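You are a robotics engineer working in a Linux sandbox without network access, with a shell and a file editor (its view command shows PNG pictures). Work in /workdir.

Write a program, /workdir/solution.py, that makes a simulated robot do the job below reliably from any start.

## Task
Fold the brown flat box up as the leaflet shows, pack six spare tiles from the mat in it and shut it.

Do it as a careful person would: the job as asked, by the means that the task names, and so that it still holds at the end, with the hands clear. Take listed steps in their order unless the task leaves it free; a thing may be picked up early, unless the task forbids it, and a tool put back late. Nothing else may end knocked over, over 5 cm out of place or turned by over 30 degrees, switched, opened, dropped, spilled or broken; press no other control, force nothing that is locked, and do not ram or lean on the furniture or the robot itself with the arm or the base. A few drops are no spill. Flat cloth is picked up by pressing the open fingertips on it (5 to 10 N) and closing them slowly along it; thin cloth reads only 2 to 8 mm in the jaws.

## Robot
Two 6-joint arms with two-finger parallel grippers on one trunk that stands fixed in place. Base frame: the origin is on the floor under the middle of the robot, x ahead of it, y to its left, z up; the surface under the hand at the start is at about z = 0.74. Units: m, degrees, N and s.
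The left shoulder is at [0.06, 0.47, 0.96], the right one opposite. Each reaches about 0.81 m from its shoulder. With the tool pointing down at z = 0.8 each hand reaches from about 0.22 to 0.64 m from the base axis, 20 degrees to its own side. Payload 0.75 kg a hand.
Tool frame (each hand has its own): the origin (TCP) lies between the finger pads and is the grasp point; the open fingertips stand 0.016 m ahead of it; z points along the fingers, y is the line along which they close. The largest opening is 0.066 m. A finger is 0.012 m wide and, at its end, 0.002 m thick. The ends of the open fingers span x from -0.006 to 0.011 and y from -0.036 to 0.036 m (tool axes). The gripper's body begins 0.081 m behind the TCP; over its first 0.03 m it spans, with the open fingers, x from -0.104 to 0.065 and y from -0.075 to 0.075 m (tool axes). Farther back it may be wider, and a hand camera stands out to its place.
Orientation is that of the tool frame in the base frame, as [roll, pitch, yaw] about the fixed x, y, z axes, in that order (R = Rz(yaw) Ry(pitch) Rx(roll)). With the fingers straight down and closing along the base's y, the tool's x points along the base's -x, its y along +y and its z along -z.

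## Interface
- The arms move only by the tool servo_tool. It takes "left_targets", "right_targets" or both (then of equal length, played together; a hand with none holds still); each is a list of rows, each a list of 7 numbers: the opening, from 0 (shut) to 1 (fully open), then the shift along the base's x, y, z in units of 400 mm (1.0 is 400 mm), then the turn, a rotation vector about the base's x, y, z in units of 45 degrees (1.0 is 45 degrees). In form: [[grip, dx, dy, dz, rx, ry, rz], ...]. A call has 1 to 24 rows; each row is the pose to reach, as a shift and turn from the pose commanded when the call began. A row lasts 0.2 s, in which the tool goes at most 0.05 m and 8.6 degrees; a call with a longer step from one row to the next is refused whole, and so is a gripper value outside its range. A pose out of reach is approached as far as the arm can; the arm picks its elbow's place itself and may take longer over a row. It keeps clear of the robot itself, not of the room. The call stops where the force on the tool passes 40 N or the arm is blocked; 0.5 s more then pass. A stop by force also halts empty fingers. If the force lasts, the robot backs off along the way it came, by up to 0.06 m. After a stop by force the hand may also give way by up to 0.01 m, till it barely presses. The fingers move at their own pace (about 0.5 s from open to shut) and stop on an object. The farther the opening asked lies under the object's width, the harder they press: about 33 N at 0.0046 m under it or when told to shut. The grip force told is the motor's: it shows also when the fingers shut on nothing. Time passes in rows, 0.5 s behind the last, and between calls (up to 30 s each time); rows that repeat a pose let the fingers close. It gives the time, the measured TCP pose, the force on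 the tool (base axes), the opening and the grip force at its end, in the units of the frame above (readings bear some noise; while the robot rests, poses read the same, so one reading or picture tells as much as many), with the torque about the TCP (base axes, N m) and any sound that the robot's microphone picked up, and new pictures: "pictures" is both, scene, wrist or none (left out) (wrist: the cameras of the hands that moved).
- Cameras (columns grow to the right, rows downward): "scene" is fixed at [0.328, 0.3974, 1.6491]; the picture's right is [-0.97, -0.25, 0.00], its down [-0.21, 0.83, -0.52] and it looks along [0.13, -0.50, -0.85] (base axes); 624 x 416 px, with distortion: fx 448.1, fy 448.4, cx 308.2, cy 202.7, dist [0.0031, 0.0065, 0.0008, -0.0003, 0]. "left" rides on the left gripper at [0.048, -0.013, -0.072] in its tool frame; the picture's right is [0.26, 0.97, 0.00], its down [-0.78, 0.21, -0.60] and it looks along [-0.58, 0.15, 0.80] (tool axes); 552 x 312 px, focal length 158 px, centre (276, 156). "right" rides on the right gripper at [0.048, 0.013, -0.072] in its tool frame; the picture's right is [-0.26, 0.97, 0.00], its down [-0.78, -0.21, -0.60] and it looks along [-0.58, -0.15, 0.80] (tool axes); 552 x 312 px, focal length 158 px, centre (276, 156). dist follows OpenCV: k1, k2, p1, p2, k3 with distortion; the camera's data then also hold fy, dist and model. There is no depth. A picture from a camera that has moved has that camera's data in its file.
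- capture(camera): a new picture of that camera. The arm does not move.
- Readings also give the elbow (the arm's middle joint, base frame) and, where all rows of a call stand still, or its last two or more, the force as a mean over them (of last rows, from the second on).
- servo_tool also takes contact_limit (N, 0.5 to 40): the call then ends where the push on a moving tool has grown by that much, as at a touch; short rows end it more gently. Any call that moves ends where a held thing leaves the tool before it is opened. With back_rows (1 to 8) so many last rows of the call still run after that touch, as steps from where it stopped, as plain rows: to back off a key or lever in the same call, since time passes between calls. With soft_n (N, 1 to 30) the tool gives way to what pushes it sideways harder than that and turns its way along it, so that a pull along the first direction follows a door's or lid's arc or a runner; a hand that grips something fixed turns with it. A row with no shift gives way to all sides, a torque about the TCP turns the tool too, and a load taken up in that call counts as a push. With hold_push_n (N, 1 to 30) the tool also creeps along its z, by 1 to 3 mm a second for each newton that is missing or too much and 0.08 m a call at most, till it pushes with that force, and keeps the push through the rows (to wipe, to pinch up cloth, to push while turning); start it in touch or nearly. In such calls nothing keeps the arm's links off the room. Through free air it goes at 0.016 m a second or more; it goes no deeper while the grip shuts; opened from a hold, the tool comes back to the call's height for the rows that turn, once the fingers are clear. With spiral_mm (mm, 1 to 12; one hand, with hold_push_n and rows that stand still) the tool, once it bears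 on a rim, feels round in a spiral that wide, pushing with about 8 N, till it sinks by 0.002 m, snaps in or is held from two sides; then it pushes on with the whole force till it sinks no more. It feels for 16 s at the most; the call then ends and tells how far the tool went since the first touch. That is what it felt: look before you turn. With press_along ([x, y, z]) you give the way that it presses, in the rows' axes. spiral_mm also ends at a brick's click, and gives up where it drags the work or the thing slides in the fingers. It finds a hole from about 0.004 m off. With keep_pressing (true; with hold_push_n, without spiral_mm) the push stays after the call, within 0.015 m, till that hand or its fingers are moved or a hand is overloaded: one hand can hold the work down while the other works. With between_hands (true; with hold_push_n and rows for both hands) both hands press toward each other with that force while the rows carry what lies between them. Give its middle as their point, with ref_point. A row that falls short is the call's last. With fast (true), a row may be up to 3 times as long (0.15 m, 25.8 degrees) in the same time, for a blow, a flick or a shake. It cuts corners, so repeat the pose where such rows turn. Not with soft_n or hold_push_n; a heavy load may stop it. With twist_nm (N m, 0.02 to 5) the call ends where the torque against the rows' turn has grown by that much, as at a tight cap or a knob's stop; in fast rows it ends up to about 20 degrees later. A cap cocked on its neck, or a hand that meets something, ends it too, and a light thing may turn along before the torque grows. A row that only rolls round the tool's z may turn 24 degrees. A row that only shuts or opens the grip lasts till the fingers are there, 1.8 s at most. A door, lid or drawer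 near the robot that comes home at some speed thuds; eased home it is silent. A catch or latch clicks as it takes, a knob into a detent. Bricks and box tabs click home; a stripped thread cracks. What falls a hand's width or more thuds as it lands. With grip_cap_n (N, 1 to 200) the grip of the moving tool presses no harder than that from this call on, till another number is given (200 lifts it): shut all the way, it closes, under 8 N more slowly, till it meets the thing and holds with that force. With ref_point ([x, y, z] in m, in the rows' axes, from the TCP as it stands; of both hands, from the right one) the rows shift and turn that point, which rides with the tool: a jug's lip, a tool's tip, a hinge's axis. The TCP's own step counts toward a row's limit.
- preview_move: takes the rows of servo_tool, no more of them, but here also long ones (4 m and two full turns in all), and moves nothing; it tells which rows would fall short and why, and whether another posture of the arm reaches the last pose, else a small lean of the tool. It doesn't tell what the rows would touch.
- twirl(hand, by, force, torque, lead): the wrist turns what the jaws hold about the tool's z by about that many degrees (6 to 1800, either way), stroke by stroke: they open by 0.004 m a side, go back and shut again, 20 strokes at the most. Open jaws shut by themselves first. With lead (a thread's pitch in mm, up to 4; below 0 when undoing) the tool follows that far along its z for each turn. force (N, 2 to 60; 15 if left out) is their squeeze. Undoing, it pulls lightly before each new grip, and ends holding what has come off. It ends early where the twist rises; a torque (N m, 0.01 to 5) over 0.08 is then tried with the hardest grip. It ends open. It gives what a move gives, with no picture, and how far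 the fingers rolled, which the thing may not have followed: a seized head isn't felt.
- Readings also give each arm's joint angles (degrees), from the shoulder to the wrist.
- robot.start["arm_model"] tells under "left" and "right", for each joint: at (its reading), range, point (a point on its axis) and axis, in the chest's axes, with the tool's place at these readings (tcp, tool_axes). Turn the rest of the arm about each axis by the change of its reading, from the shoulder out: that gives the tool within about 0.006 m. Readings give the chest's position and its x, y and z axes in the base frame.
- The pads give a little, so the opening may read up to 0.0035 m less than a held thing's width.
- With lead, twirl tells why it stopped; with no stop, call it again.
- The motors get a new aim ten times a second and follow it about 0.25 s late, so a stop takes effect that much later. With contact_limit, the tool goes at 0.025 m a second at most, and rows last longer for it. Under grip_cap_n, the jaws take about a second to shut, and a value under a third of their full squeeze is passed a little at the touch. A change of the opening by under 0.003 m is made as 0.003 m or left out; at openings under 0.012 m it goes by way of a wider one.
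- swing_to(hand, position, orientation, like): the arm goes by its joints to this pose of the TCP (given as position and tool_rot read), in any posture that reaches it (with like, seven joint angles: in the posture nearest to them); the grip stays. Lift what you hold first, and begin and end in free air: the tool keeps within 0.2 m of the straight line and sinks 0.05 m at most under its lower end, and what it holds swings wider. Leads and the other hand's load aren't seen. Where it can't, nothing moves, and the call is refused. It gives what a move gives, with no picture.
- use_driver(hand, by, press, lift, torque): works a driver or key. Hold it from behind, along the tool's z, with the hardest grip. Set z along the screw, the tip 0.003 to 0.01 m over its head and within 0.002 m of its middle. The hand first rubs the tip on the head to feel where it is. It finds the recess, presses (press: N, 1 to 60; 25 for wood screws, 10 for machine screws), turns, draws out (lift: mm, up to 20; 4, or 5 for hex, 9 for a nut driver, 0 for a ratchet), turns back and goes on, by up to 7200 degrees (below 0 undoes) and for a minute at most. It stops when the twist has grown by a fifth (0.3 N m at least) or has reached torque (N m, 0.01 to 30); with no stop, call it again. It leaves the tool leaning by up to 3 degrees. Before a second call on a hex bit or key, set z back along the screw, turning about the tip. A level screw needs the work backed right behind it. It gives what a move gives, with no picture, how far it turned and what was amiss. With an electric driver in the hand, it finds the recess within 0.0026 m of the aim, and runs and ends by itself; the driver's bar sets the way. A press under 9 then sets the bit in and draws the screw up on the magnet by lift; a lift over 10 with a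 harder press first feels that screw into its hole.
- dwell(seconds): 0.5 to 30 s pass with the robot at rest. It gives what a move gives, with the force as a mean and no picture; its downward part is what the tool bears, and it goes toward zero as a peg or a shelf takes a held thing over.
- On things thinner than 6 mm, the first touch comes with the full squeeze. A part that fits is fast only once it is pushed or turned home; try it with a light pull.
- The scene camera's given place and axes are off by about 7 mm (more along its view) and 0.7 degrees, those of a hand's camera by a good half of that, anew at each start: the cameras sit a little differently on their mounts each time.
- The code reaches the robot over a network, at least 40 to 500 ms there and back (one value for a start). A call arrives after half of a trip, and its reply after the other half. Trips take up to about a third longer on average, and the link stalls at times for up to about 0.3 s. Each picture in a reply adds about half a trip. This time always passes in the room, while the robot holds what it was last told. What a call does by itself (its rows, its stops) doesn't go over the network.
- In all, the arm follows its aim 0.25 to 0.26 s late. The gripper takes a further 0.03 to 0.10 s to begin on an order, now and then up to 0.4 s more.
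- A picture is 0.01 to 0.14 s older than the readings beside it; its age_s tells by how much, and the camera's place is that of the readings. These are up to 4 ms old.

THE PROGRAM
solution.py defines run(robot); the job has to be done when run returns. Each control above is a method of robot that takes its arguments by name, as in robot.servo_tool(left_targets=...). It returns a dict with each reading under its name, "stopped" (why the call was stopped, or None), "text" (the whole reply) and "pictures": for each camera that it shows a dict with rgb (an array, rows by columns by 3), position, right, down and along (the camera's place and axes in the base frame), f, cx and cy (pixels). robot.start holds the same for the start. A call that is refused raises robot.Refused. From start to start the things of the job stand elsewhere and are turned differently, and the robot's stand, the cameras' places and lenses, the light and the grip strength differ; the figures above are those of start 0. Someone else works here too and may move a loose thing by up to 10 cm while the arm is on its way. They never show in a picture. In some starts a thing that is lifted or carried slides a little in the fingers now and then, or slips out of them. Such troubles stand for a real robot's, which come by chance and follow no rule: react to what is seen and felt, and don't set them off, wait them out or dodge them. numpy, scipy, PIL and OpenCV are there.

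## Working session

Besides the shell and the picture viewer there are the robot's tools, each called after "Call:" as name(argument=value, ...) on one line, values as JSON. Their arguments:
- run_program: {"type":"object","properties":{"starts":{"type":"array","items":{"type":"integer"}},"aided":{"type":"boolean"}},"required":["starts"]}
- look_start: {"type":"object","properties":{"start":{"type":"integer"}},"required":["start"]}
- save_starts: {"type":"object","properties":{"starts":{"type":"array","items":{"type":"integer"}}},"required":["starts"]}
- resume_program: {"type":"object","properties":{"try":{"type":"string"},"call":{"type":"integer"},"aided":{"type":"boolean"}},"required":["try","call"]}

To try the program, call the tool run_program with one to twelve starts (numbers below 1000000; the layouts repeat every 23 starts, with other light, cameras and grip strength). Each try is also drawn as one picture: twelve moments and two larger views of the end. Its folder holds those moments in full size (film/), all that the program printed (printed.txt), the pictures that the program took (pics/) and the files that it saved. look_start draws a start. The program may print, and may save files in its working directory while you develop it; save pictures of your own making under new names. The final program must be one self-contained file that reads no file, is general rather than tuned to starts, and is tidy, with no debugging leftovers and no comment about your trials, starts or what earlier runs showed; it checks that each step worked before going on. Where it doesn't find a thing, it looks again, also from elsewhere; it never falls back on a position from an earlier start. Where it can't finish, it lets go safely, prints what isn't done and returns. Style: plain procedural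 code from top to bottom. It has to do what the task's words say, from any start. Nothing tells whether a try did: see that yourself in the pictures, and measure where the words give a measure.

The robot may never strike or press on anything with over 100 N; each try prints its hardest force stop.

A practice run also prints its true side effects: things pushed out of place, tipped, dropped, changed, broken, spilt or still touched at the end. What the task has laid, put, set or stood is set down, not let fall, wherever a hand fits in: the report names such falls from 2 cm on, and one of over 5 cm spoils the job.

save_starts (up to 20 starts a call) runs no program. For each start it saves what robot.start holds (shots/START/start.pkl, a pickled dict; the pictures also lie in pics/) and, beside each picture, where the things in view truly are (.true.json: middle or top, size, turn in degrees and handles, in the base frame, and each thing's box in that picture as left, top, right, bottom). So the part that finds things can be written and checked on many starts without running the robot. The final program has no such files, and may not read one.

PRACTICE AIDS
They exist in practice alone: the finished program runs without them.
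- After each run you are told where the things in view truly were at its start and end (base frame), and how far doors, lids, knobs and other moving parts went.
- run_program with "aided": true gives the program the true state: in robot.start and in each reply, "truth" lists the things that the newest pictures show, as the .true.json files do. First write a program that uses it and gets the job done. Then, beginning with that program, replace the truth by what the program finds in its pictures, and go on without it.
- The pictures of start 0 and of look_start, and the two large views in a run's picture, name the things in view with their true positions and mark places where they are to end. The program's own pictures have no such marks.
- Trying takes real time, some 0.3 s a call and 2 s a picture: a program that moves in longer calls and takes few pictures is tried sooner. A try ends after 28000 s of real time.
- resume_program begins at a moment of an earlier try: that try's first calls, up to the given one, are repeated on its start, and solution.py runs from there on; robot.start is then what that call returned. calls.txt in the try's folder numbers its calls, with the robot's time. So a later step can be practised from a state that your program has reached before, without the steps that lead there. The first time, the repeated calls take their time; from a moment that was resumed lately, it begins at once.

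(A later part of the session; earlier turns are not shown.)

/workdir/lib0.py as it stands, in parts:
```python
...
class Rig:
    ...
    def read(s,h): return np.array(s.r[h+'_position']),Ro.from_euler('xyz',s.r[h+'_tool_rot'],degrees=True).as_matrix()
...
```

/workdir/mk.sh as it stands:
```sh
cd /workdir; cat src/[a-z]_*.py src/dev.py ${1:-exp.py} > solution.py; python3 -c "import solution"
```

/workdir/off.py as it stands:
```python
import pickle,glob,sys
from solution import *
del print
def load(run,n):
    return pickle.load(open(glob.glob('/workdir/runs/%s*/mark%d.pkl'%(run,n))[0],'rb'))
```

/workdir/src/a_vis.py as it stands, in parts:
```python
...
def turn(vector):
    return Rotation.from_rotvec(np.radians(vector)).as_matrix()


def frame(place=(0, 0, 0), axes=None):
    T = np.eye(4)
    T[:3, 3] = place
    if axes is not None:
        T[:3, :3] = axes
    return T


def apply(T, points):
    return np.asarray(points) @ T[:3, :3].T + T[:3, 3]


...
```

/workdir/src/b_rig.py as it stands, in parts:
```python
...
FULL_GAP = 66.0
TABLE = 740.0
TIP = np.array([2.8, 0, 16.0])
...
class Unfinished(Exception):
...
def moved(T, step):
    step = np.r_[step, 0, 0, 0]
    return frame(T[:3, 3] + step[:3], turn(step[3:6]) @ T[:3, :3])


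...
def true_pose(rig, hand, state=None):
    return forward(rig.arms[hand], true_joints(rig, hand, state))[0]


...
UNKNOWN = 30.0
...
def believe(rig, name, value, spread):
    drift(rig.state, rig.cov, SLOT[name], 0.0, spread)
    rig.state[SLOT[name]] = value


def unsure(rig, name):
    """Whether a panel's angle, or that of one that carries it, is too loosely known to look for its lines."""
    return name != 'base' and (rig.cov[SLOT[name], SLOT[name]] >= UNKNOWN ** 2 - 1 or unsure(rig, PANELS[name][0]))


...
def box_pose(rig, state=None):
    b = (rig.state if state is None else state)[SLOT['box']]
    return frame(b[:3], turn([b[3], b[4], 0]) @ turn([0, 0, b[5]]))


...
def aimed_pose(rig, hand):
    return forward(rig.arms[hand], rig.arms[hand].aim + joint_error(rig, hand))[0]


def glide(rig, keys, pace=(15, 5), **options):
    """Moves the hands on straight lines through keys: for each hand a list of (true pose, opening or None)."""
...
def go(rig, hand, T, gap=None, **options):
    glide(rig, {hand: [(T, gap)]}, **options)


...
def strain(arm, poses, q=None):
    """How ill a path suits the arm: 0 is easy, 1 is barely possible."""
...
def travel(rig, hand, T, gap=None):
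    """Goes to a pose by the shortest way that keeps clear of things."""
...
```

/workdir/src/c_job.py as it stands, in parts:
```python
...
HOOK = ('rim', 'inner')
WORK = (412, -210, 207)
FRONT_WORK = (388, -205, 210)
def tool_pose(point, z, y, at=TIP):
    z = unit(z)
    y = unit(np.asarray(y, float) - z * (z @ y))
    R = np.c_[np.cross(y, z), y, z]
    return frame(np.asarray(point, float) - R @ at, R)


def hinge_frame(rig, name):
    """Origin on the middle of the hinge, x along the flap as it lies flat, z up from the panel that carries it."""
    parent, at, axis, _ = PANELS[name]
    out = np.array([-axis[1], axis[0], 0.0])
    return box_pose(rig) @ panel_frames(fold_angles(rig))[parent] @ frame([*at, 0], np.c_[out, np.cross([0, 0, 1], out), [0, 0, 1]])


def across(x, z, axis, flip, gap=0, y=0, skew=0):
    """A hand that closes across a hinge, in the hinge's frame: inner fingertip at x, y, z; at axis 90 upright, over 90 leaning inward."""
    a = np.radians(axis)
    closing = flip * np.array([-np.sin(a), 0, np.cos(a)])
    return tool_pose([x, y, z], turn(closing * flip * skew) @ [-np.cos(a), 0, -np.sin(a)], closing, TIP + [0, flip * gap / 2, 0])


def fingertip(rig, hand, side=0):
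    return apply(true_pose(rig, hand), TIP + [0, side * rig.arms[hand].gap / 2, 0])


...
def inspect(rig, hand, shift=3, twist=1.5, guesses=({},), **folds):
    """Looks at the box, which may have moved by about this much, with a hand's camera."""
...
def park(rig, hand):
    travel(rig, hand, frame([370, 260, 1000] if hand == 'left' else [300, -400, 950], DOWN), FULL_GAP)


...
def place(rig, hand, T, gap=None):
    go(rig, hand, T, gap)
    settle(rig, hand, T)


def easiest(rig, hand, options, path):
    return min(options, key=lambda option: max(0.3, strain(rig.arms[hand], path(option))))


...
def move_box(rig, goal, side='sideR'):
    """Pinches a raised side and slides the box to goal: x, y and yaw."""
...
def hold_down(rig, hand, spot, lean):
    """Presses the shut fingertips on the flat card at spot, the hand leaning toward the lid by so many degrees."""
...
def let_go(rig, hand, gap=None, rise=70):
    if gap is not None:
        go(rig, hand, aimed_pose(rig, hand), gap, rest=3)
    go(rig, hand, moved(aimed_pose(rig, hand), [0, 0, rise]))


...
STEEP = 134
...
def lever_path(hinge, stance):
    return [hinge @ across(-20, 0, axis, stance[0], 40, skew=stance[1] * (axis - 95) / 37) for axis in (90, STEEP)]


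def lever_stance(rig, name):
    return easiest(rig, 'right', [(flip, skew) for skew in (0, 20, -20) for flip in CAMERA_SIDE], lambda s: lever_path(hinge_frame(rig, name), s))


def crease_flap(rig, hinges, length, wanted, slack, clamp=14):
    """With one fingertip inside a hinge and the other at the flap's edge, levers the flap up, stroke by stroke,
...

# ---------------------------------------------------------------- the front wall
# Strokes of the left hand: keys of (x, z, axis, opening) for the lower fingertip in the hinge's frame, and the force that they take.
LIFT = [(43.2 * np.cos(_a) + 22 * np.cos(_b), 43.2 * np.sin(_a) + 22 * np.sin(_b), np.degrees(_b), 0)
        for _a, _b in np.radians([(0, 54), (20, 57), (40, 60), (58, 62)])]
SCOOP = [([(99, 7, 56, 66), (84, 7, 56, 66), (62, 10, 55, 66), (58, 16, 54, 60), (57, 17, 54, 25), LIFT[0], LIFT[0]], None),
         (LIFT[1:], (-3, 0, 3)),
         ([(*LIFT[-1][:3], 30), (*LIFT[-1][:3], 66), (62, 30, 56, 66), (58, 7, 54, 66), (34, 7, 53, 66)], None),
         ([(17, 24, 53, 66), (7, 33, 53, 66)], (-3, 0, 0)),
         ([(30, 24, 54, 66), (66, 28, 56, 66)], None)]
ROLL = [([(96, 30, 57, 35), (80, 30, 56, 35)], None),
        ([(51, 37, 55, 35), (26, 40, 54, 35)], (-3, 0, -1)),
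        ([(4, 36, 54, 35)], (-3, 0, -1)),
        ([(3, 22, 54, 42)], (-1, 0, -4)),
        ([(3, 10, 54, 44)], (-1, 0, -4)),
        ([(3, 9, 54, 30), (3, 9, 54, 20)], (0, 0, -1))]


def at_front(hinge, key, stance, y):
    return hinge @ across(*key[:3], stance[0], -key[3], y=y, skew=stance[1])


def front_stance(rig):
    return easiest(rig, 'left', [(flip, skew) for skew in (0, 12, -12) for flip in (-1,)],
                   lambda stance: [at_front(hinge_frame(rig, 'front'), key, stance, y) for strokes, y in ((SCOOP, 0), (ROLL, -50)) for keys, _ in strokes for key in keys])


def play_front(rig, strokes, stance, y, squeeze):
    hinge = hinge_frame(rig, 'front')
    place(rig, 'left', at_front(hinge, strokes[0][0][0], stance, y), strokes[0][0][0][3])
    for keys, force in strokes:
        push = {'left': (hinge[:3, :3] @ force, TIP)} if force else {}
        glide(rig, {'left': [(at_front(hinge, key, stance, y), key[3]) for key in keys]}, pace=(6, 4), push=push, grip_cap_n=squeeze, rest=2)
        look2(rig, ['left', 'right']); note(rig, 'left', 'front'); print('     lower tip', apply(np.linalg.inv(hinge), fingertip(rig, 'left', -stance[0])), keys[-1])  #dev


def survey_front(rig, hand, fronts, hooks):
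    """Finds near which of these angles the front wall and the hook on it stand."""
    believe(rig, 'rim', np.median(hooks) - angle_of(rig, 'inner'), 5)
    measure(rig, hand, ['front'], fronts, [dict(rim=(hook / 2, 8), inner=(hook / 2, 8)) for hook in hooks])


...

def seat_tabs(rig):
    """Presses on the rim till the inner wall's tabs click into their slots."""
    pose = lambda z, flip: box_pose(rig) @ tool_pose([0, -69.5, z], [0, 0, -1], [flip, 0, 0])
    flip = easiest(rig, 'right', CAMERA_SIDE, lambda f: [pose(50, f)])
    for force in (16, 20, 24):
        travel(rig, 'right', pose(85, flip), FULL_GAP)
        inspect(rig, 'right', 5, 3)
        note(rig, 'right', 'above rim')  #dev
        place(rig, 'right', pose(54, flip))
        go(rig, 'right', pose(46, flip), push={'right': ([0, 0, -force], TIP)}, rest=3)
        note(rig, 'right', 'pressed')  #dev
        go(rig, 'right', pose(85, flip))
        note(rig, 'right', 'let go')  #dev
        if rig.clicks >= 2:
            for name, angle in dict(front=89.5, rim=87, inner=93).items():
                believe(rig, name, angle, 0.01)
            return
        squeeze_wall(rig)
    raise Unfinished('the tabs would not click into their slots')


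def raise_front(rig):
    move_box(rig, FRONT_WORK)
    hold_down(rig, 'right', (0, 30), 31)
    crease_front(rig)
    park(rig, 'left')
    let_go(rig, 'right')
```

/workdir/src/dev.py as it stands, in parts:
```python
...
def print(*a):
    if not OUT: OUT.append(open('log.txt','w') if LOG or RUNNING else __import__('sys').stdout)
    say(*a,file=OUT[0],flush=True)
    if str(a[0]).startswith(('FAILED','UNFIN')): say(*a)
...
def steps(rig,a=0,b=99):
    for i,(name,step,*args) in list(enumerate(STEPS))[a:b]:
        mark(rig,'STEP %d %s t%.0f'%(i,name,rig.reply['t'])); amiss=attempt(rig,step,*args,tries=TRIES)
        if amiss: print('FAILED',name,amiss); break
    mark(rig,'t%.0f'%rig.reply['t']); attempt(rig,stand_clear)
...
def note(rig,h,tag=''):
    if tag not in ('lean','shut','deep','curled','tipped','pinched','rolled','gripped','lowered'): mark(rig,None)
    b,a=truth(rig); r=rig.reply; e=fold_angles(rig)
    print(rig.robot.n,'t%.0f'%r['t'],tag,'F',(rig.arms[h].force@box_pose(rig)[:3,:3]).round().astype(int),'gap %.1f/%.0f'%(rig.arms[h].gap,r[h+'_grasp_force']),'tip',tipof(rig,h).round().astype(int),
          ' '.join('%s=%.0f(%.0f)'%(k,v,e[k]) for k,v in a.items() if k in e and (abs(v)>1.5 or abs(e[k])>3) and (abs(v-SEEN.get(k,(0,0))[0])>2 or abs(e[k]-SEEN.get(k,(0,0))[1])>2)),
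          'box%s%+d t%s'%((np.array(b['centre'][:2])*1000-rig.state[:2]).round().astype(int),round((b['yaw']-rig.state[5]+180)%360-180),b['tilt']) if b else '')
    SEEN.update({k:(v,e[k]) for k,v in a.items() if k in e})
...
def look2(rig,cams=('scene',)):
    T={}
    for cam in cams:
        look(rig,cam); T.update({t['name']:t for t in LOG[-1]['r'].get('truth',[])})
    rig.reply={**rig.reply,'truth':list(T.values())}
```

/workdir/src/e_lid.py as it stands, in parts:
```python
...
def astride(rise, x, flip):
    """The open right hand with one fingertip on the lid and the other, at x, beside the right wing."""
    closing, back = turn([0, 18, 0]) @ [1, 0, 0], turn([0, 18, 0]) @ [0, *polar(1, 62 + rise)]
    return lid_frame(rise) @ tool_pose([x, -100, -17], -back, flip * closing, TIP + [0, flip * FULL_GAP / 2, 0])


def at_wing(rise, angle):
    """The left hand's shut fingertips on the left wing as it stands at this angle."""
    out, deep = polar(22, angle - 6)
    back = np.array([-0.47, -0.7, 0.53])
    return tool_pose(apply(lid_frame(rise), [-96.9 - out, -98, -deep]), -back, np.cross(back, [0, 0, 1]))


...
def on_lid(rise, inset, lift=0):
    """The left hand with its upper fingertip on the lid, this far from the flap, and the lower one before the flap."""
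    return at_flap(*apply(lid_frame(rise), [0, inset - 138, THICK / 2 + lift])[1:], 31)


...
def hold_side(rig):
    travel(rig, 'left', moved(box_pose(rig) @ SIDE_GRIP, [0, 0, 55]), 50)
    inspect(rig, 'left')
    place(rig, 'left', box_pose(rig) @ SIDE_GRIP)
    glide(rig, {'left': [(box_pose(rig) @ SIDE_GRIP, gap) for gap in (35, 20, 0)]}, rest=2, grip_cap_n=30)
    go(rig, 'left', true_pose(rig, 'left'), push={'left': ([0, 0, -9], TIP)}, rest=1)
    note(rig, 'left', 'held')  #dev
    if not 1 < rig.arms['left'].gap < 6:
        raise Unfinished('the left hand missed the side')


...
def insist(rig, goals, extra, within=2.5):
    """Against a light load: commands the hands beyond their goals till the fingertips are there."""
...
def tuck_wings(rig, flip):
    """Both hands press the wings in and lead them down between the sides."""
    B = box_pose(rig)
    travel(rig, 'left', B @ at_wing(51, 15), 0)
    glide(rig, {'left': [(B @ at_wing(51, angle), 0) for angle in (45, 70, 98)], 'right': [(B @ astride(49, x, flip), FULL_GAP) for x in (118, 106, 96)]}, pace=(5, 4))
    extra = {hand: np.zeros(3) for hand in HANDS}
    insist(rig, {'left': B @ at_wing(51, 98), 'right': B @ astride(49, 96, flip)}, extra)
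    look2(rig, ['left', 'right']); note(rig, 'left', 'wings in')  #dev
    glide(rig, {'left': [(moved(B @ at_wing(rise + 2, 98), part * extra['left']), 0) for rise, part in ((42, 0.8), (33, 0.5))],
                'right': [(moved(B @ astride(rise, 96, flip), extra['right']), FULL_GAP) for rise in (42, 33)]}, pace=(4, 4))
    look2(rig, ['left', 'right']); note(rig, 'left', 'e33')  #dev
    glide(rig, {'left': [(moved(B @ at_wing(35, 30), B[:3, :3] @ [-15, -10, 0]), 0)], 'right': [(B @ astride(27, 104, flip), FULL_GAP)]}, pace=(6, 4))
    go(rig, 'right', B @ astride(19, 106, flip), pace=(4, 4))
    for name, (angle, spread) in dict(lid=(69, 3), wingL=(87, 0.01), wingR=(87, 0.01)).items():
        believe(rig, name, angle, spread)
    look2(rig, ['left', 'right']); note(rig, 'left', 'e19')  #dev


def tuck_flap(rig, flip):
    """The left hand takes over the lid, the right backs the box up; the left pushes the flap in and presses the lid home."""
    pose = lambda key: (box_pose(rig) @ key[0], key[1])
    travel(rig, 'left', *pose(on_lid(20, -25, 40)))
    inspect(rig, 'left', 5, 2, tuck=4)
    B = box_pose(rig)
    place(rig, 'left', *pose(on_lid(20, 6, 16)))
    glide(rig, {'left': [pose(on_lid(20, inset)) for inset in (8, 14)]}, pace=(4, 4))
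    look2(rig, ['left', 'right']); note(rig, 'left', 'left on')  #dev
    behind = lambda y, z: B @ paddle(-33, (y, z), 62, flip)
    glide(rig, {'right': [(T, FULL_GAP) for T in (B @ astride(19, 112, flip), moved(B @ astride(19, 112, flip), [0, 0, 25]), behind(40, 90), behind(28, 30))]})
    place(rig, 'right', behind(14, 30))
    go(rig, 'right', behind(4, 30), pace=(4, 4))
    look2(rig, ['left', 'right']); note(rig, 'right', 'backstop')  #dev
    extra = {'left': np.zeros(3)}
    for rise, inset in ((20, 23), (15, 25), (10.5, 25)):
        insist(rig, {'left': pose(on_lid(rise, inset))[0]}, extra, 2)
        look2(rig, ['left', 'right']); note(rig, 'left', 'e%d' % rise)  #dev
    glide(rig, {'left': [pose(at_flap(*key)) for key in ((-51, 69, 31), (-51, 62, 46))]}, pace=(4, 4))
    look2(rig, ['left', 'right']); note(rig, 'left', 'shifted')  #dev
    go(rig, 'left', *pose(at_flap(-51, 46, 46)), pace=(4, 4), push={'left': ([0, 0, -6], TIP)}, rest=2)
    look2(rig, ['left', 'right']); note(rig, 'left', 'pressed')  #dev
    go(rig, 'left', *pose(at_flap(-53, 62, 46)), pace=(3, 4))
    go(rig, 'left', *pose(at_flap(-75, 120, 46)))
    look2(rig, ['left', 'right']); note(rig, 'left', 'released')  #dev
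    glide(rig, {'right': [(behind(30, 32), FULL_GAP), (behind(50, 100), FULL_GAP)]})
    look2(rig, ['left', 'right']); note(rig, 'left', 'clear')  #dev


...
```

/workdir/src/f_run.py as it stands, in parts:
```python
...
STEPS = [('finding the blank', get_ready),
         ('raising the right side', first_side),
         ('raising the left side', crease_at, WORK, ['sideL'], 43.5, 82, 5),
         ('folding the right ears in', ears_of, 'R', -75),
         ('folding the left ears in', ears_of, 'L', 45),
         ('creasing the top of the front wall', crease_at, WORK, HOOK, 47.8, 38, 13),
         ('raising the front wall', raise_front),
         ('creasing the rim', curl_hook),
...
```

View /workdir/v/a.png

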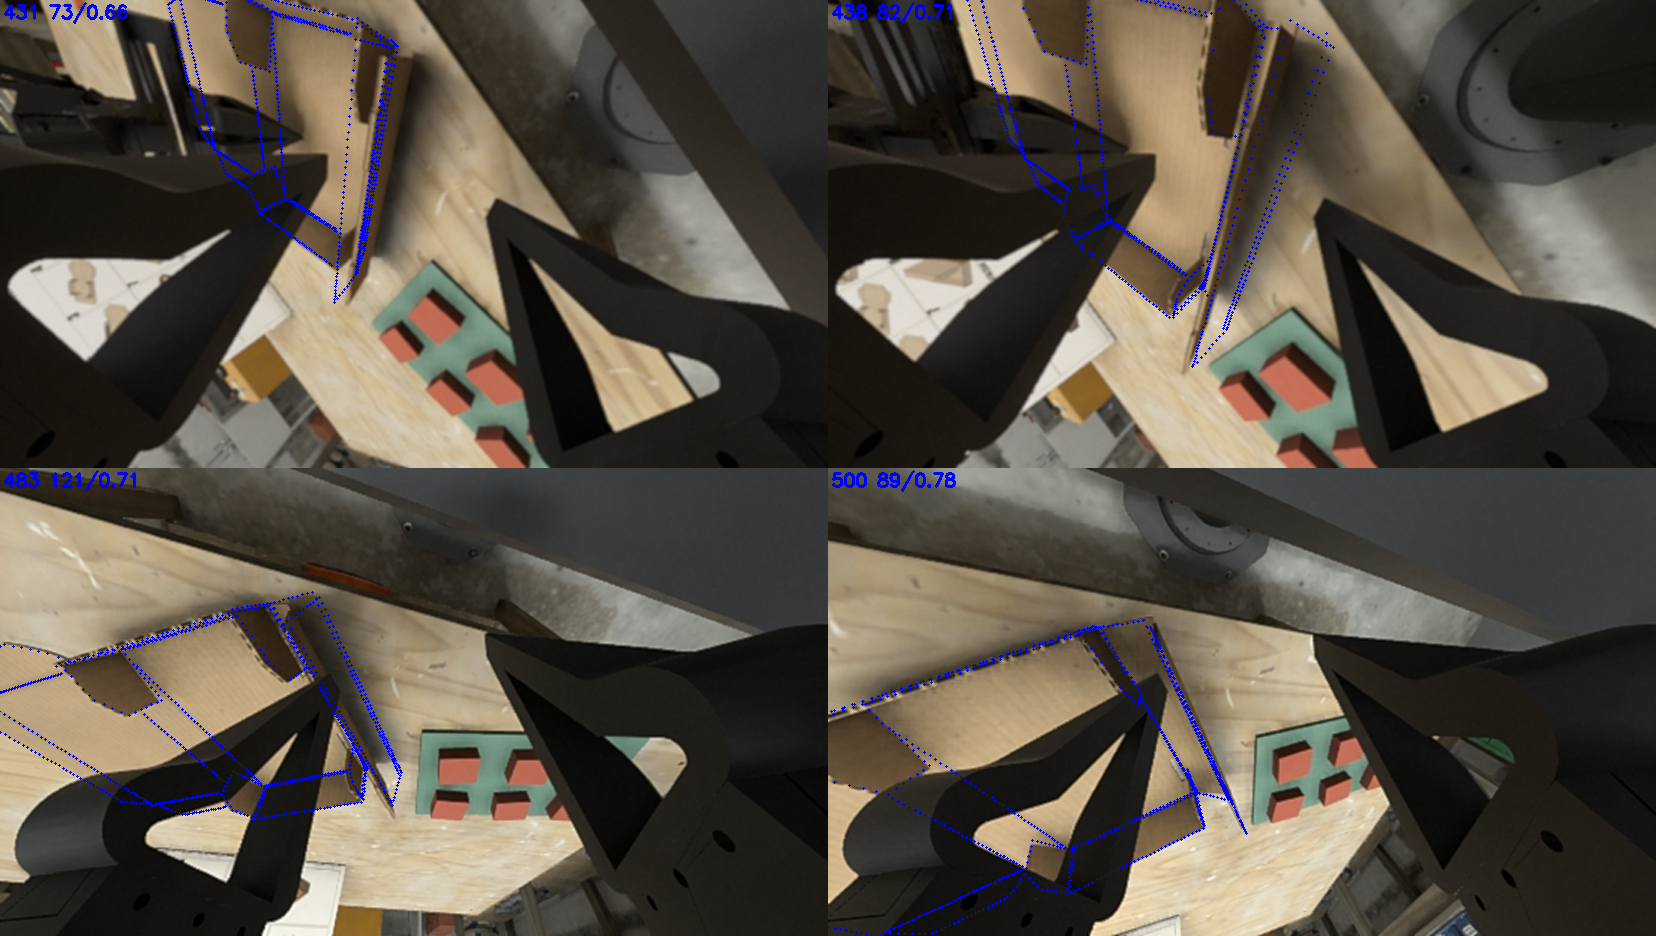

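```bash
cd /workdir && cp -r src src_bak_079 && python3 - <<'E'
import re
s=open('src/c_job.py').read()
a=s.index('# ---------------------------------------------------------------- the front wall')
new='''# ---------------------------------------------------------------- the front wall
def polar(radius, angle, centre=(0, 0)):
    return centre[0] + radius * np.cos(np.radians(angle)), centre[1] + radius * np.sin(np.radians(angle))


# Strokes of the left hand: keys of (x, z, axis, opening) for the lower fingertip in the hinge's frame.
REACH_UNDER = [(101, 7, 56, 66), (82, 8, 56, 66), (62, 13, 55, 66), (56, 18, 54, 50)]
LIFT = [(*polar(20, axis, polar(43, front)), axis, 0) for front, axis in ((0, 54), (16, 57), (32, 61), (48, 65), (62, 68))]
ROLL = [(96, 30, 57, 35), (76, 31, 56, 35), (51, 35, 55, 35), (29, 34, 54, 42), (18, 32, 54, 44), (9, 28, 54, 44), (6, 21, 54, 44), (5, 17, 54, 44)]
HOLDING_SPOT = (20, -10)


def front_stroke(rig, keys, y):
    hinge = hinge_frame(rig, 'front')
    pose = lambda key, skew: hinge @ across(*key[:3], -1, -key[3], y=y, skew=skew)
    skew = easiest(rig, 'left', (0, 12, -12), lambda skew: [pose(key, skew) for key in (ROLL[0], ROLL[-1], LIFT[0], LIFT[-1])])
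    return [(pose(key, skew), key[3]) for key in keys]


def pinching(rig, hand):
    return 1.2 < rig.arms[hand].gap < 6


def lift_front(rig):
    """While the right hand holds the base, the left pinches the raised inner wall and lifts the front wall by it."""
    stroke = lambda *keys: front_stroke(rig, keys, 0)
    hold_down(rig, 'right', HOLDING_SPOT, 31)
    travel(rig, 'left', *stroke((95, 55, 58, 66))[0])
    inspect(rig, 'left')
    place(rig, 'left', *stroke(REACH_UNDER[0])[0])
    extra = lead(rig, 'left', stroke(*REACH_UNDER[1:]))
    glide(rig, {'left': [(moved(T, extra), gap) for T, gap in stroke((*LIFT[0][:3], 25), LIFT[0])]}, rest=4, grip_cap_n=15)
    look2(rig, ['right']); note(rig, 'left', 'pinched')  #dev
    if rig.arms['left'].gap > 1.2:
        believe(rig, 'front', 30, UNKNOWN)
        lead(rig, 'left', stroke(*LIFT[1:]), extra)
        look2(rig, ['right']); note(rig, 'left', 'lifted')  #dev
    lifted = pinching(rig, 'left')
    glide(rig, {'left': stroke(*[(*LIFT[2][:3], gap) for gap in (0, 20, 40, 40)], (85, 95, 61, 40))[0 if lifted else 2:]}, pace=(10, 4))
    park(rig, 'left')
    let_go(rig, 'right')
    look2(rig, ['right']); note(rig, 'left', 'let go')  #dev
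    return lifted


def raise_front(rig):
    for count in range(4):
        move_box(rig, FRONT_WORK)
        if not unsure(rig, 'front'):
            crease_flap(rig, HOOK, 47.8, 38 + 8 * count, 16)
            move_box(rig, FRONT_WORK)
        if lift_front(rig):
            return
    raise Unfinished('the front wall would not rise')


def curl_hook(rig):
    """Pinches the inner wall and the rim down to their root, and curls them inward."""
    flip, skew = lever_stance(rig, 'front')
    pose = lambda front, axis, gap, out=0: (hinge_frame(rig, 'front') @ across(*polar(out, axis, polar(40, front)), axis, flip, skew=skew * max(0, axis - 95) / 37), gap)
    for axis in (75, 85, 70):
        travel(rig, 'right', *pose(23, axis, FULL_GAP, 72))
        inspect(rig, 'right')
        place(rig, 'right', *pose(23, axis, 56))
        glide(rig, {'right': [pose(23, axis, gap) for gap in (40, 25, 10, 0)]}, rest=4, grip_cap_n=28)
        look2(rig, ['right']); note(rig, 'right', 'deep')  #dev
        held = rig.arms['right'].gap > 1.2
        if held:
            glide(rig, {'right': [pose(*key, 0) for key in np.linspace((23, axis), (27, STEEP), 5)[1:]]}, pace=(6, 4), push={'right': ([0, 0, -7], TIP)}, rest=2)
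            look2(rig, ['right']); note(rig, 'right', 'curled')  #dev
            held, axis = pinching(rig, 'right'), 110
            glide(rig, {'right': [pose(35, 122, 0), pose(40, axis, 0)]}, pace=(10, 4))
        glide(rig, {'right': [pose(40, axis, gap, out) for gap, out in ((20, 0), (40, 0), (40, 62))]}, pace=(10, 4))
        look2(rig, ['right']); note(rig, 'right', 'released')  #dev
        if held:
            return believe(rig, 'rim', 58, 8)
    raise Unfinished('the rim would not take a crease')


def roll_hook(rig):
    """While the right hand holds the base, the left pushes the front wall up, lays the inner wall on the ears and keeps it there."""
    stroke = lambda *keys: front_stroke(rig, keys, -50)
    hold_down(rig, 'right', HOLDING_SPOT, 31)
    travel(rig, 'left', *stroke((100, 55, 58, 66))[0])
    inspect(rig, 'left')
    place(rig, 'left', *stroke(ROLL[0])[0])
    extra = lead(rig, 'left', stroke(*ROLL[1:]))
    glide(rig, {'left': [(moved(T, extra), gap) for T, gap in stroke(*[(*ROLL[-1][:3], gap) for gap in (30, 20)])]}, rest=3, grip_cap_n=10)
    look2(rig, ['right', 'left']); note(rig, 'left', 'gripping')  #dev
    for name, belief in dict(front=(85, UNKNOWN), rim=(90, 5), inner=(20, 8), sideL=(89, 3), sideR=(89, 3)).items():
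        believe(rig, name, *belief)
    let_go(rig, 'right')


def squeeze_wall(rig):
    """The right hand comes down astride the front wall and squeezes the inner wall to it. Returns whether that lies close."""
    arm = rig.arms['right']
    pose = lambda y, z, gap, lean=0: (box_pose(rig) @ tool_pose([55, y, z], turn([lean, 8, 0]) @ [0, 0, -1], [0, 1, 0], TIP - [0, gap / 2, 0]), gap)
    travel(rig, 'right', *pose(-92, 75, FULL_GAP))
    inspect(rig, 'right', 4, 2)
    place(rig, 'right', *pose(-86, 56, 48))
    for key in ((-86, 38, 48), (-85, 27, 43), (-84, 18, 37), (-83, 8, 35)):
        go(rig, 'right', *pose(*key), pace=(6, 4), push={'right': ([0, 0, -3], TIP)}, grip_cap_n=200)
        look2(rig, ['right']); note(rig, 'right', 'down')  #dev
        if arm.force[2] > 25:
            break
    else:
        glide(rig, {'right': [pose(-78, 8, gap) for gap in (28, 23, 18, 12, 6, 0)]}, rest=3)
    look2(rig, ['right']); note(rig, 'right', 'squeezed')  #dev
    go(rig, 'left', aimed_pose(rig, 'left'), 50, rest=2)
    go(rig, 'left', aimed_pose(rig, 'left') @ frame([0, 0, -70]))
    look2(rig, ['right']); note(rig, 'right', 'left off')  #dev
    for z, lean in ((10, 10), (10, -6), (12, 14), (9, 0)):
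        if 14 < arm.gap < 32:
            go(rig, 'right', pose(-78, z, arm.gap, lean)[0], 0, rest=3)
            look2(rig, ['right']); note(rig, 'right', 'rocked')  #dev
    close = 5 < arm.gap <= 14
    let_go(rig, 'right', min(FULL_GAP, arm.gap + 24))
    park(rig, 'left')
    return close


ROLLED = dict(front=(89, 1), rim=(80, 4), inner=(100, 4), fearL=(90, 0.01), fearR=(90, 0.01), sideL=(89, 0.01), sideR=(89, 0.01))


def fold_front(rig):
    for _ in range(5):
        move_box(rig, FRONT_WORK)
        roll_hook(rig)
        if squeeze_wall(rig):
            for name, belief in ROLLED.items():
                believe(rig, name, *belief)
            return
        for name, belief in dict(front=(50, UNKNOWN), rim=(58, 8), inner=(20, 8), sideL=(79, 5), sideR=(79, 5)).items():
            believe(rig, name, *belief)
        inspect(rig, 'right', 8, 4)
    raise Unfinished('the inner wall would not roll over')


'''
b=s.index('def seat_tabs'); c=s.index('def raise_front')
s=s[:a]+new+s[b:c].rstrip()+'\n'
s=s.replace('''def easiest(rig, hand, options, path):''','''def insist(rig, goals, extra, within=2.5, rounds=6, most=22):
    """Against a light load: commands the hands beyond their goals, each (pose, opening), till the fingertips are there."""
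    for _ in range(rounds):
        glide(rig, {hand: [(moved(T, extra[hand]), gap)] for hand, (T, gap) in goals.items()}, pace=(5, 4))
        misses = {hand: apply(T, TIP) - fingertip(rig, hand) for hand, (T, _) in goals.items()}
        print('   miss', {k: v@box_pose(rig)[:3,:3] for k,v in misses.items()}, {k: v@box_pose(rig)[:3,:3] for k,v in extra.items()})  #dev
        if max(np.linalg.norm(miss) for miss in misses.values()) < within:
            return
        for hand, miss in misses.items():
            extra[hand] = np.clip(extra[hand] + miss, -most, most)


def lead(rig, hand, keys, extra=(0, 0, 0)):
    """Takes the fingertips through keys against a light load. Returns how far the command lies beyond them."""
    extra = {hand: np.array(extra, float)}
    for key in keys:
        insist(rig, {hand: key}, extra, rounds=3, most=18)
        look2(rig, ['right']); note(rig, hand, 'lean')  #dev
    return extra[hand]


def easiest(rig, hand, options, path):''')
open('src/c_job.py','w').write(s)
e=open('src/e_lid.py').read()
e=re.sub(r"def polar\(.*?\n\n\n","",e,1,flags=re.S)
e=re.sub(r"def insist\(.*?return False\n\n\n","",e,1,flags=re.S)
e=e.replace("{'left': B @ at_wing(51, 98), 'right': B @ astride(49, 96, flip)}","{'left': (B @ at_wing(51, 98), 0), 'right': (B @ astride(49, 96, flip), FULL_GAP)}")
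e=e.replace("{'left': pose(on_lid(rise, inset))[0]}","{'left': pose(on_lid(rise, inset))}")
e=e.replace("if not 1 < rig.arms['left'].gap < 6:","if not pinching(rig, 'left'):")
open('src/e_lid.py','w').write(e)
f=open('src/f_run.py').read()
f=f.replace("         ('creasing the top of the front wall', crease_at, WORK, HOOK, 47.8, 38, 13),\n","")
open('src/f_run.py','w').write(f)
E
cat > exp.py <<'E'
RESUME=('079_start42',441)
def experiment(rig):
    steps(rig,5,9)
E
sh mk.sh && python3 - <<'E'
from off import *
rig=load('079_start42',441)
believe(rig,'box',[388,-205,740,0,0,210],.1)
for keys,y in ((REACH_UNDER+LIFT,0),(ROLL,-50)):
    print([round(strain(rig.arms['left'],[T]),2) for T,g in front_stroke(rig,keys,y)], strain(rig.arms['left'],[T for T,g in front_stroke(rig,keys,y)]))
print(lever_stance(rig,'rim'), strain(rig.arms['right'],lever_path(hinge_frame(rig,'rim'),lever_stance(rig,'rim'))))
print(np.array(LIFT))
E
```

```text
[np.float64(0.23), np.float64(0.26), np.float64(0.29), np.float64(0.28), np.float64(0.26), np.float64(0.26), np.float64(0.28), np.float64(0.32), np.float64(0.4)] 0.5896560334916386
[np.float64(0.2), np.float64(0.23), np.float64(0.26), np.float64(0.31), np.float64(0.36), np.float64(0.43), np.float64(0.48), np.float64(0.51)] 0.505334387758877
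(-1, 0) 0.33157426297997183
[[54.8 16.2 54.   0. ]
 [52.2 28.6 57.   0. ]
 [46.2 40.3 61.   0. ]
 [37.2 50.1 65.   0. ]
 [27.7 56.5 68.   0. ]]<stdin>:170: DeprecationWarning: 'count' is passed as positional argument
<stdin>:171: DeprecationWarning: 'count' is passed as positional argument
```

Call:
resume_program(try="079_start42", call=441, aided=true)

```text
start 42: the program ran to its end; ended at 1044 s after 251 calls; force stops 1, the hardest at 53 N; side effects: none; picture: runs/080_start42/film.png
truly, at the start (base frame, m): brown flat box middle [0.405, -0.041, 0.741], turned -161.0 degrees; spare tile middle [0.488, 0.224, 0.757], turned 106.0 degrees; brown flat box inside top [0.406, -0.043, 0.743], turned -161.0 degrees; spare tile middle [0.322, 0.188, 0.757], turned 99.0 degrees; spare tile middle [0.405, 0.206, 0.757], turned 104.0 degrees; spare tile middle [0.304, 0.27, 0.757], turned 97.0 degrees; spare tile middle [0.387, 0.288, 0.757], turned 109.0 degrees; spare tile middle [0.47, 0.306, 0.757], turned 96.0 degrees; brown flat box front wall middle [0.374, 0.049, 0.741], turned to -0.0 degrees (shut 90.0, open 0.0); brown flat box wall top middle [0.366, 0.073, 0.741], turned to -0.0 degrees (shut 90.0, open 0.0); brown flat box right side middle [0.289, -0.081, 0.741], turned to 0.0 degrees (shut 90.0, open 0.0); brown flat box right front ear middle [0.257, 0.011, 0.741], turned to -0.0 degrees (shut 90.0, open 0.0); brown flat box inner wall middle [0.358, 0.096, 0.741], turned to 0.0 degrees (shut 90.0, open 0.0); brown flat box back wall middle [0.436, -0.132, 0.741], turned to -0.0 degrees (shut 90.0, open 0.0); brown flat box right back ear middle [0.32, -0.171, 0.741], turned to 0.0 degrees (shut 90.0, open 0.0); brown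 flat box left side middle [0.522, -0.002, 0.741], turned to 0.0 degrees (shut 90.0, open 0.0)
truly, at the end (base frame, m): brown flat box middle [0.403, -0.218, 0.742], turned -157.0 degrees; spare tile middle [0.488, 0.224, 0.757], turned 106.0 degrees; brown flat box inside top [0.404, -0.219, 0.743], turned -157.0 degrees; spare tile middle [0.405, 0.206, 0.757], turned 104.0 degrees; spare tile middle [0.304, 0.27, 0.757], turned 97.0 degrees; spare tile middle [0.387, 0.288, 0.757], turned 109.0 degrees; spare tile middle [0.47, 0.306, 0.757], turned 96.0 degrees; brown flat box right back ear middle [0.354, -0.315, 0.768], turned to 89.9 degrees (shut 90.0, open 0.0); brown flat box right lid wing middle [0.371, -0.436, 0.742], turned to 0.0 degrees (shut 90.0, open 0.0); brown flat box right side middle [0.305, -0.258, 0.763], turned to 77.9 degrees (shut 90.0, open 0.0); mat middle [0.396, 0.247, 0.744], turned 102.0 degrees; brown flat box back wall middle [0.44, -0.306, 0.742], turned to -0.0 degrees (shut 90.0, open 0.0); brown flat box lid middle [0.474, -0.39, 0.742], turned to 0.0 degrees (shut 90.0, open 0.0); brown flat box right front ear middle [0.301, -0.179, 0.768], turned to 81.8 degrees (shut 90.0, open 0.0); brown flat box lid flap middle [0.507, -0.469, 0.742], turned to 0.1 degrees (shut 90.0, open 0.0); brown flat box inner wall middle [0.372, -0.144, 0.794], turned to 40.9 degrees (shut 90.0, open 0.0)
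truly, parts that move: brown flat box front wall turns from 90 (shut) to 0 (open) degrees: -0 at the start, -5.9 to 92.8 on the way, 53.1 at the end; brown flat box wall top turns from 90 (shut) to 0 (open) degrees: -0 at the start, -0.2 to 112.5 on the way, 53.4 at the end; brown flat box right side turns from 90 (shut) to 0 (open) degrees: 0 at the start, 0 to 142.3 on the way, 77.9 at the end; brown flat box right front ear turns from 90 (shut) to 0 (open) degrees: -0 at the start, -16.7 to 156.5 on the way, 81.8 at the end; brown flat box inner wall turns from 90 (shut) to 0 (open) degrees: 0 at the start, -5.4 to 79.2 on the way, 40.9 at the end; brown flat box back wall turns from 90 (shut) to 0 (open) degrees: -0 at the start, -1.7 to 0.3 on the way, -0 at the end; brown flat box right back ear turns from 90 (shut) to 0 (open) degrees: 0 at the start, -16.6 to 158.8 on the way, 89.9 at the end; brown flat box left side turns from 90 (shut) to 0 (open) degrees: 0 at the start, 0 to 137.4 on the way, 78.6 at the end
FAILED rolling the front wall over a move was cut short: stopped in row 1 (right hand): the force on the tool passed its limit at 53 N (the readings are from after the stop); the commanded pose is now the measured one
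```

```bash
cd /workdir; cut -c1-200 runs/080_start42/log.txt | sed 's/array//g; s/  */ /g' | head -130
```

```text
MARK 441 STEP 5 raising the front wall t724
449 t737 moved F [ 0 1 -4] gap 62.2/0 tip [104 1 68] sideR=78(81) fearR=81(83) bearR=90(82) rim=38(24) inner=1(13) fearL=83(83) box[ 2 -2]+0 t0
455 t745 measured rim 41 (1 looks) F [ 0 0 -3] gap 65.9/0 tip [ 87 -193 68] inner=1(17) box[3 0]-1 t0
 miss {'left': ([ 0.9, -1.7, -0. ])} {'left': ([0., 0., 0.])}
471 t768 lean F [-1 -4 1] gap 65.9/0 tip [ -1 -127 28] inner=1(13) rim=38(27) box[-1 -1]+0 t0
 miss {'left': ([0.1, 0.1, 0.9])} {'left': ([0., 0., 0.])}
473 t769 lean F [-1 -7 0] gap 65.9/0 tip [ 0 -109 33] box[-1 -1]+0 t0
 miss {'left': ([1.4, 1.2, 6.6])} {'left': ([0., 0., 0.])}
 miss {'left': ([0. , 0.5, 2.1])} {'left': ([1.4, 1.2, 6.6])}
476 t772 lean F [ 0 0 -4] gap 50.4/1 tip [ 0 -110 32] front=6(0) box[-1 -1]+0 t0
478 t774 pinched F [-1 7 0] gap 2.1/19 tip [ 2 -130 20] inner=4(13) rim=43(27) box[-1 -1]+0 t0
 miss {'left': ([-3.1, 0.5, -1.3])} {'left': ([1.4, 1.2, 6.6])}
 miss {'left': ([-2.7, 0.4, -0.8])} {'left': ([-1.8, 1.7, 5.3])}
 miss {'left': ([-2.4, 0.5, -0.7])} {'left': ([-4.5, 2.1, 4.5])}
482 t777 lean F [ 2 -5 0] gap 2.3/13 tip [ 2 -127 31] inner=1(13) rim=39(27) front=17(30) box[-1 -1]+0 t0
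 miss {'left': ([-3.1, 2.6, 4.6])} {'left': ([-6.9, 2.7, 3.8])}
 miss {'left': ([-2.5, -0.3, -0.1])} {'left': ([-10. , 5.3, 8.5])}
 miss {'left': ([-1.2, -0.4, -0. ])} {'left': ([-12.5, 5. , 8.4])}
486 t780 lean F [ 6 -2 -2] gap 2.3/13 tip [ 1 -120 42] inner=-2(13) rim=36(27) front=30(30) box[ 1 -1]-1 t0
 miss {'left': ([-0.8, 0.4, 0.3])} {'left': ([-12.5, 5. , 8.4])}
488 t781 lean F [ 4 -11 -4] gap 2.5/13 tip [ 1 -112 51] rim=27(27) front=46(30) box[2 0]-1 t0
 miss {'left': ([-1.4, 0.3, -0.2])} {'left': ([-12.5, 5. , 8.4])}
490 t783 lean F [ 3 -13 -2] gap 2.9/14 tip [ 1 -102 58] rim=21(27) front=59(30) box[2 0]-1 t0
491 t783 lifted F [ 3 -13 -2] gap 2.9/14 tip [ 1 -102 58] box[2 0]-1 t0
497 t793 let go F [ 0 2 -1] gap 65.9/0 tip [-202 -418 244] front=27(30) rim=37(27) inner=0(13) box[ 1 -1]-1 t0
MARK 497 STEP 6 creasing the rim t793
504 t805 deep F [3 1 4] gap 8.2/13 tip [ 0 -111 16] rim=48(27) sideL=78(81) box[2 2]-1 t0
506 t809 curled F [2 1 9] gap 2.7/21 tip [ 4 -106 12] inner=8(13) rim=112(27) front=10(30) box[ 5 -10]+0 t1
509 t814 released F [ 1 0 -3] gap 40.3/0 tip [ 1 -84 83] inner=1(13) rim=59(27) front=22(30) box[ 7 -11]-2 t0
MARK 509 STEP 7 rolling the front wall over t814
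 miss {'left': ([ 0. , -0.2, 1. ])} {'left': ([0., 0., 0.])}
524 t833 lean F [ 0 -7 1] gap 35.1/0 tip [ -50 -135 41] rim=63(58) box[-1 -2]+0 t0
 miss {'left': ([ 0.6, -0.3, 0. ])} {'left': ([0., 0., 0.])}
526 t835 lean F [ 1 -5 1] gap 34.9/0 tip [ -51 -110 47] rim=81(58) front=38(30) box[-1 -2]+0 t0
 miss {'left': ([ 0.2, -1.1, -3.6])} {'left': ([0., 0., 0.])}
 miss {'left': ([ 0.2, -2.4, -4.5])} {'left': ([ 0.2, -1.1, -3.6])}
 miss {'left': ([ 0.2, -1.5, -3.7])} {'left': ([ 0.4, -3.4, -8.1])}
530 t839 lean F [-1 -5 12] gap 40.9/1 tip [-50 -85 52] rim=87(58) front=53(30) box[-1 -2]+0 t0
 miss {'left': ([ 0.5, -4. , -13. ])} {'left': ([ 0.6, -5. , -11.8])}
 miss {'left': ([ 0.8, -2.6, -11.9])} {'left': ([ 1.1, -9. , -18. ])}
 miss {'left': ([ 0.9, -0.1, -11. ])} {'left': ([ 1.9, -11.6, -18. ])}
534 t842 lean F [-1 -1 11] gap 43.3/0 tip [-51 -74 57] rim=71(58) front=69(30) fearR=83(83) box[-1 -2]+0 t0
 miss {'left': ([ 0.7, -1.6, -17.5])} {'left': ([ 2.8, -11.6, -18. ])}
 miss {'left': ([ 1. , -0.5, -17.6])} {'left': ([ 3.5, -13.2, -18. ])}
 miss {'left': ([ 0.9, 0.1, -17.5])} {'left': ([ 4.5, -13.7, -18. ])}
538 t845 lean F [-3 2 12] gap 42.6/0 tip [-51 -65 60] fearL=92(83) rim=58(58) front=82(30) fearR=92(83) box[-1 -2]+0 t0
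 miss {'left': ([ 0.7, -2.4, -24.9])} {'left': ([ 5.4, -13.6, -18. ])}
 miss {'left': ([ 0.9, 0.4, -24.9])} {'left': ([ 6.1, -16. , -18. ])}
 miss {'left': ([ 0.8, 0.7, -24.9])} {'left': ([ 7. , -15.6, -18. ])}
542 t847 lean F [-2 -8 16] gap 42.4/0 tip [-51 -63 60] fearL=95(83) rim=54(58) front=86(30) fearR=96(83) box[-1 -2]+0 t0
 miss {'left': ([ 1. , -1.4, -28.7])} {'left': ([ 7.8, -14.8, -18. ])}
 miss {'left': ([ 1.1, -1. , -28.9])} {'left': ([ 8.8, -16.2, -18. ])}
 miss {'left': ([ 1. , 0.7, -28.7])} {'left': ([ 9.8, -17.2, -18. ])}
546 t850 lean F [-4 2 16] gap 42.0/0 tip [-51 -62 60] box[-1 -2]+0 t0
549 t852 gripping F [-4 1 15] gap 18.5/0 tip [-52 -70 53] box[-1 -2]+0 t0
 NOFIT 553 (40, 0.13547520054335466)
 NOFIT 554 (30, 0.17580313233526657)
MISHAP 554 the box was lost from sight
576 t900 moved F [ 1 0 -3] gap 61.7/0 tip [109 1 71] fearR=82(83) inner=-1(20) front=44(85) rim=49(90) fearL=83(83) box[-3 -5]+0 t0
 miss {'left': ([1.3, 0. , 1.2])} {'left': ([0., 0., 0.])}
588 t914 lean F [ 0 -5 1] gap 34.9/0 tip [ -51 -136 41] sideL=78(83) box[-2 -1]+0 t0
 miss {'left': ([-0.6, -1. , -1.4])} {'left': ([0., 0., 0.])}
590 t916 lean F [ 0 -6 2] gap 34.7/0 tip [ -49 -110 48] rim=57(90) front=56(85) box[-2 -1]+0 t0
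 miss {'left': ([-0.7, 0.5, -0.6])} {'left': ([0., 0., 0.])}
592 t918 lean F [ 0 -8 3] gap 40.3/0 tip [-49 -87 48] fearL=86(83) rim=65(90) front=76(85) fearR=86(83) box[-2 -1]+0 t0
 miss {'left': ([-1.1, -0.7, -2.9])} {'left': ([0., 0., 0.])}
 miss {'left': ([-0.8, -1.5, -1.5])} {'left': ([-1.1, -0.7, -2.9])}
595 t920 lean F [0 1 3] gap 43.5/0 tip [-49 -73 48] fearL=98(83) rim=69(90) front=83(85) fearR=98(83) box[-2 -1]+0 t0
 miss {'left': ([-0.6, -0.9, -2. ])} {'left': ([-1.1, -0.7, -2.9])}
597 t921 lean F [ 0 -8 3] gap 43.3/0 tip [-49 -64 44] fearL=109(83) front=90(85) fearR=110(83) sideR=80(80) sideL=81(83) box[-2 -1]+0 t0
 miss {'left': ([-0.5, -2.8, -6.9])} {'left': ([-1.1, -0.7, -2.9])}
 miss {'left': ([ 0.1, -3.2, -4.4])} {'left': ([-1.6, -3.6, -9.8])}
 miss {'left': ([ 0.2, -1.4, -1.9])} {'left': ([ -1.6, -6.8, -14.3])}
601 t924 lean F [0 8 4] gap 44.3/2 tip [-50 -61 37] fearL=112(83) rim=78(90) inner=7(20) fearR=113(83) sideR=85(80) sideL=85(83) box[-2 -1]+0 t0
 miss {'left': ([ 0.3, -0.7, -4.4])} {'left': ([ -1.6, -6.8, -14.3])}
 miss {'left': ([0.6, 0.4, 1.3])} {'left': ([ -1.3, -7.5, -18. ])}
604 t926 lean F [0 1 8] gap 44.5/3 tip [-51 -62 30] rim=91(90) sideR=92(80) sideL=91(83) box[-2 -1]+0 t0
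607 t928 gripping F [0 7 7] gap 35.1/9 tip [-51 -66 33] fearL=99(83) rim=96(90) front=84(85) fearR=104(83) box[-2 -1]+0 t0
615 t939 down F [ 0 -1 5] gap 48.5/1 tip [ 58 -61 38] fearL=89(83) fearR=89(83) inner=17(20) sideR=92(94) sideL=91(89) bearL=82(81) box[ 5 -4]+0 t0
617 t941 down F [-1 1 5] gap 42.8/0 tip [ 58 -62 27] rim=87(90) inner=44(20) box[ 5 -4]+0 t0
619 t942 down F [3 2 5] gap 37.6/1 tip [ 61 -62 14] rim=98(90) front=88(85) box[ 3 -3]-2 t0
621 t944 down F [1 3 5] gap 35.1/1 tip [ 59 -63 6] inner=52(20) box[ 2 -3]-3 t0
623 t946 squeezed F [6 8 2] gap 23.9/20 tip [ 56 -71 7] inner=62(20) box[0 0]-6 t0
626 t949 left off F [4 2 1] gap 23.3/18 tip [ 56 -78 8] box[-2 10]-3 t0
628 t951 rocked F [4 2 1] gap 21.8/20 tip [ 54 -67 13] box[5 2]-2 t1
630 t953 rocked F [-3 -2 2] gap 22.5/21 tip [ 54 -67 13] inner=70(20) rim=90(90) box[6 3]-1 t0
632 t955 rocked F [3 1 1] gap 17.8/18 tip [ 56 -66 16] inner=78(20) rim=85(90) box[ 5 -3]-3 t8
634 t957 rocked F [-1 0 6] gap 18.1/19 tip [ 53 -68 15] box[7 2]-2 t0
 NOFIT 639 (38, 0.4537769050679472)
 NOFIT 640 (38, 0.4474658561928083)
MISHAP 640 the box was lost from sight
 miss {'left': ([-1.4, 0.6, 1.4])} {'left': ([0., 0., 0.])}
668 t1011 lean F [ 0 -6 2] gap 34.9/0 tip [ -49 -136 41] rim=60(58) inner=44(20) front=52(50) sideR=78(79) fearR=82(83) sideL=79(85) box[-2 -1]+0 t0
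 miss {'left': ([-1.5, -0.3, 0.8])} {'left': ([0., 0., 0.])}
670 t1012 lean F [ 0 -5 2] gap 34.9/0 tip [ -48 -110 46] box[-2 -1]+0 t0
 miss {'left': ([-1.5, 0.3, 0.3])} {'left': ([0., 0., 0.])}
672 t1015 lean F [ 1 -6 1] gap 42.6/0 tip [-49 -86 48] box[-2 -1]+0 t0
 miss {'left': ([-1.1, 0.2, 0.6])} {'left': ([0., 0., 0.])}
674 t1016 lean F [ 0 -9 1] gap 43.0/0 tip [-49 -74 46] rim=56(58) front=66(50) fearR=90(83) box[-2 -1]+0 t0
 miss {'left': ([-0.9, 1. , -0.6])} {'left': ([0., 0., 0.])}
676 t1017 lean F [ 1 -11 3] gap 43.3/2 tip [-49 -66 43] rim=53(58) front=79(50) fearR=102(83) box[-2 -1]+0 t0
 miss {'left': ([-0.8, -1.2, -3.8])} {'left': ([0., 0., 0.])}
 miss {'left': ([-0.3, -1.6, -0.9])} {'left': ([-0.8, -1.2, -3.8])}
679 t1020 lean F [ 1 -6 4] gap 44.5/0 tip [-50 -61 36] rim=49(58) front=92(50) fearR=117(83) sideR=83(79) sideL=83(85) box[-2 -1]+0 t0
 miss {'left': ([ 0.1, -2.7, -4.1])} {'left': ([-0.8, -1.2, -3.8])}
 miss {'left': ([ 0.2, -2.5, -4.3])} {'left': ([-0.8, -3.9, -7.9])}
 call 682 stopped in row 1 (left hand): the held thing left the tool; the commanded pose is now the measured one
 call 683 stopped in row 1 (right hand): the force on the tool passed its limit at 53 N (the readings are from after the stop); the commanded pose is now the measured one
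MISHAP 683 a move was cut short: stopped in row 1 (right hand): the force on the tool passed its limit at 53 N (the readings are from after the stop); the commanded pose is now the measured one
FAILED rolling the front wall over a move was cut short: stopped in row 1 (right hand): the force on the tool passed its limit at 53 N (the readings are from after the stop); the commanded pose is now
MARK 683 t1024
MARK 692 end
```

```bash
cd /workdir && cat > exp.py <<'E'
RESUME=('080_start42',626)
def experiment(rig):
    arm=rig.arms['right']
    pose = lambda y, z, gap, lean=0, x=55: (box_pose(rig) @ tool_pose([x, y, z], turn([lean, 8, 0]) @ [0, 0, -1], [0, 1, 0], TIP - [0, gap / 2, 0]), gap)
    def nt(t): look2(rig,['right']); note(rig,'right',t)
    carry=true_pose(rig,'right')
    # re-close from a little wider, tips low
    for k in range(3):
        T=true_pose(rig,'right')
        go(rig,'right',moved(T,[0,0,0]),30,rest=2); nt('opened')
        go(rig,'right',moved(T,[0,0,TABLE+4-fingertip(rig,'right')[2]]),30,rest=1); nt('low')
        go(rig,'right',aimed_pose(rig,'right'),0,rest=4); nt('reclosed')
        if arm.gap<14: return
    T=true_pose(rig,'right'); B=box_pose(rig); p=fingertip(rig,'right')
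    for lean in (10,-8,10,-8,10,-8,10,-8,0):
        R=frame(p)@frame(axes=turn(B[:3,0]*lean))@frame(-p)
        go(rig,'right',R@T,0,rest=1,push={'right':([0,0,-3],TIP)}); nt('rock %d'%lean)
        if arm.gap<14: return
E
sh mk.sh
```

```text
(no output)
```

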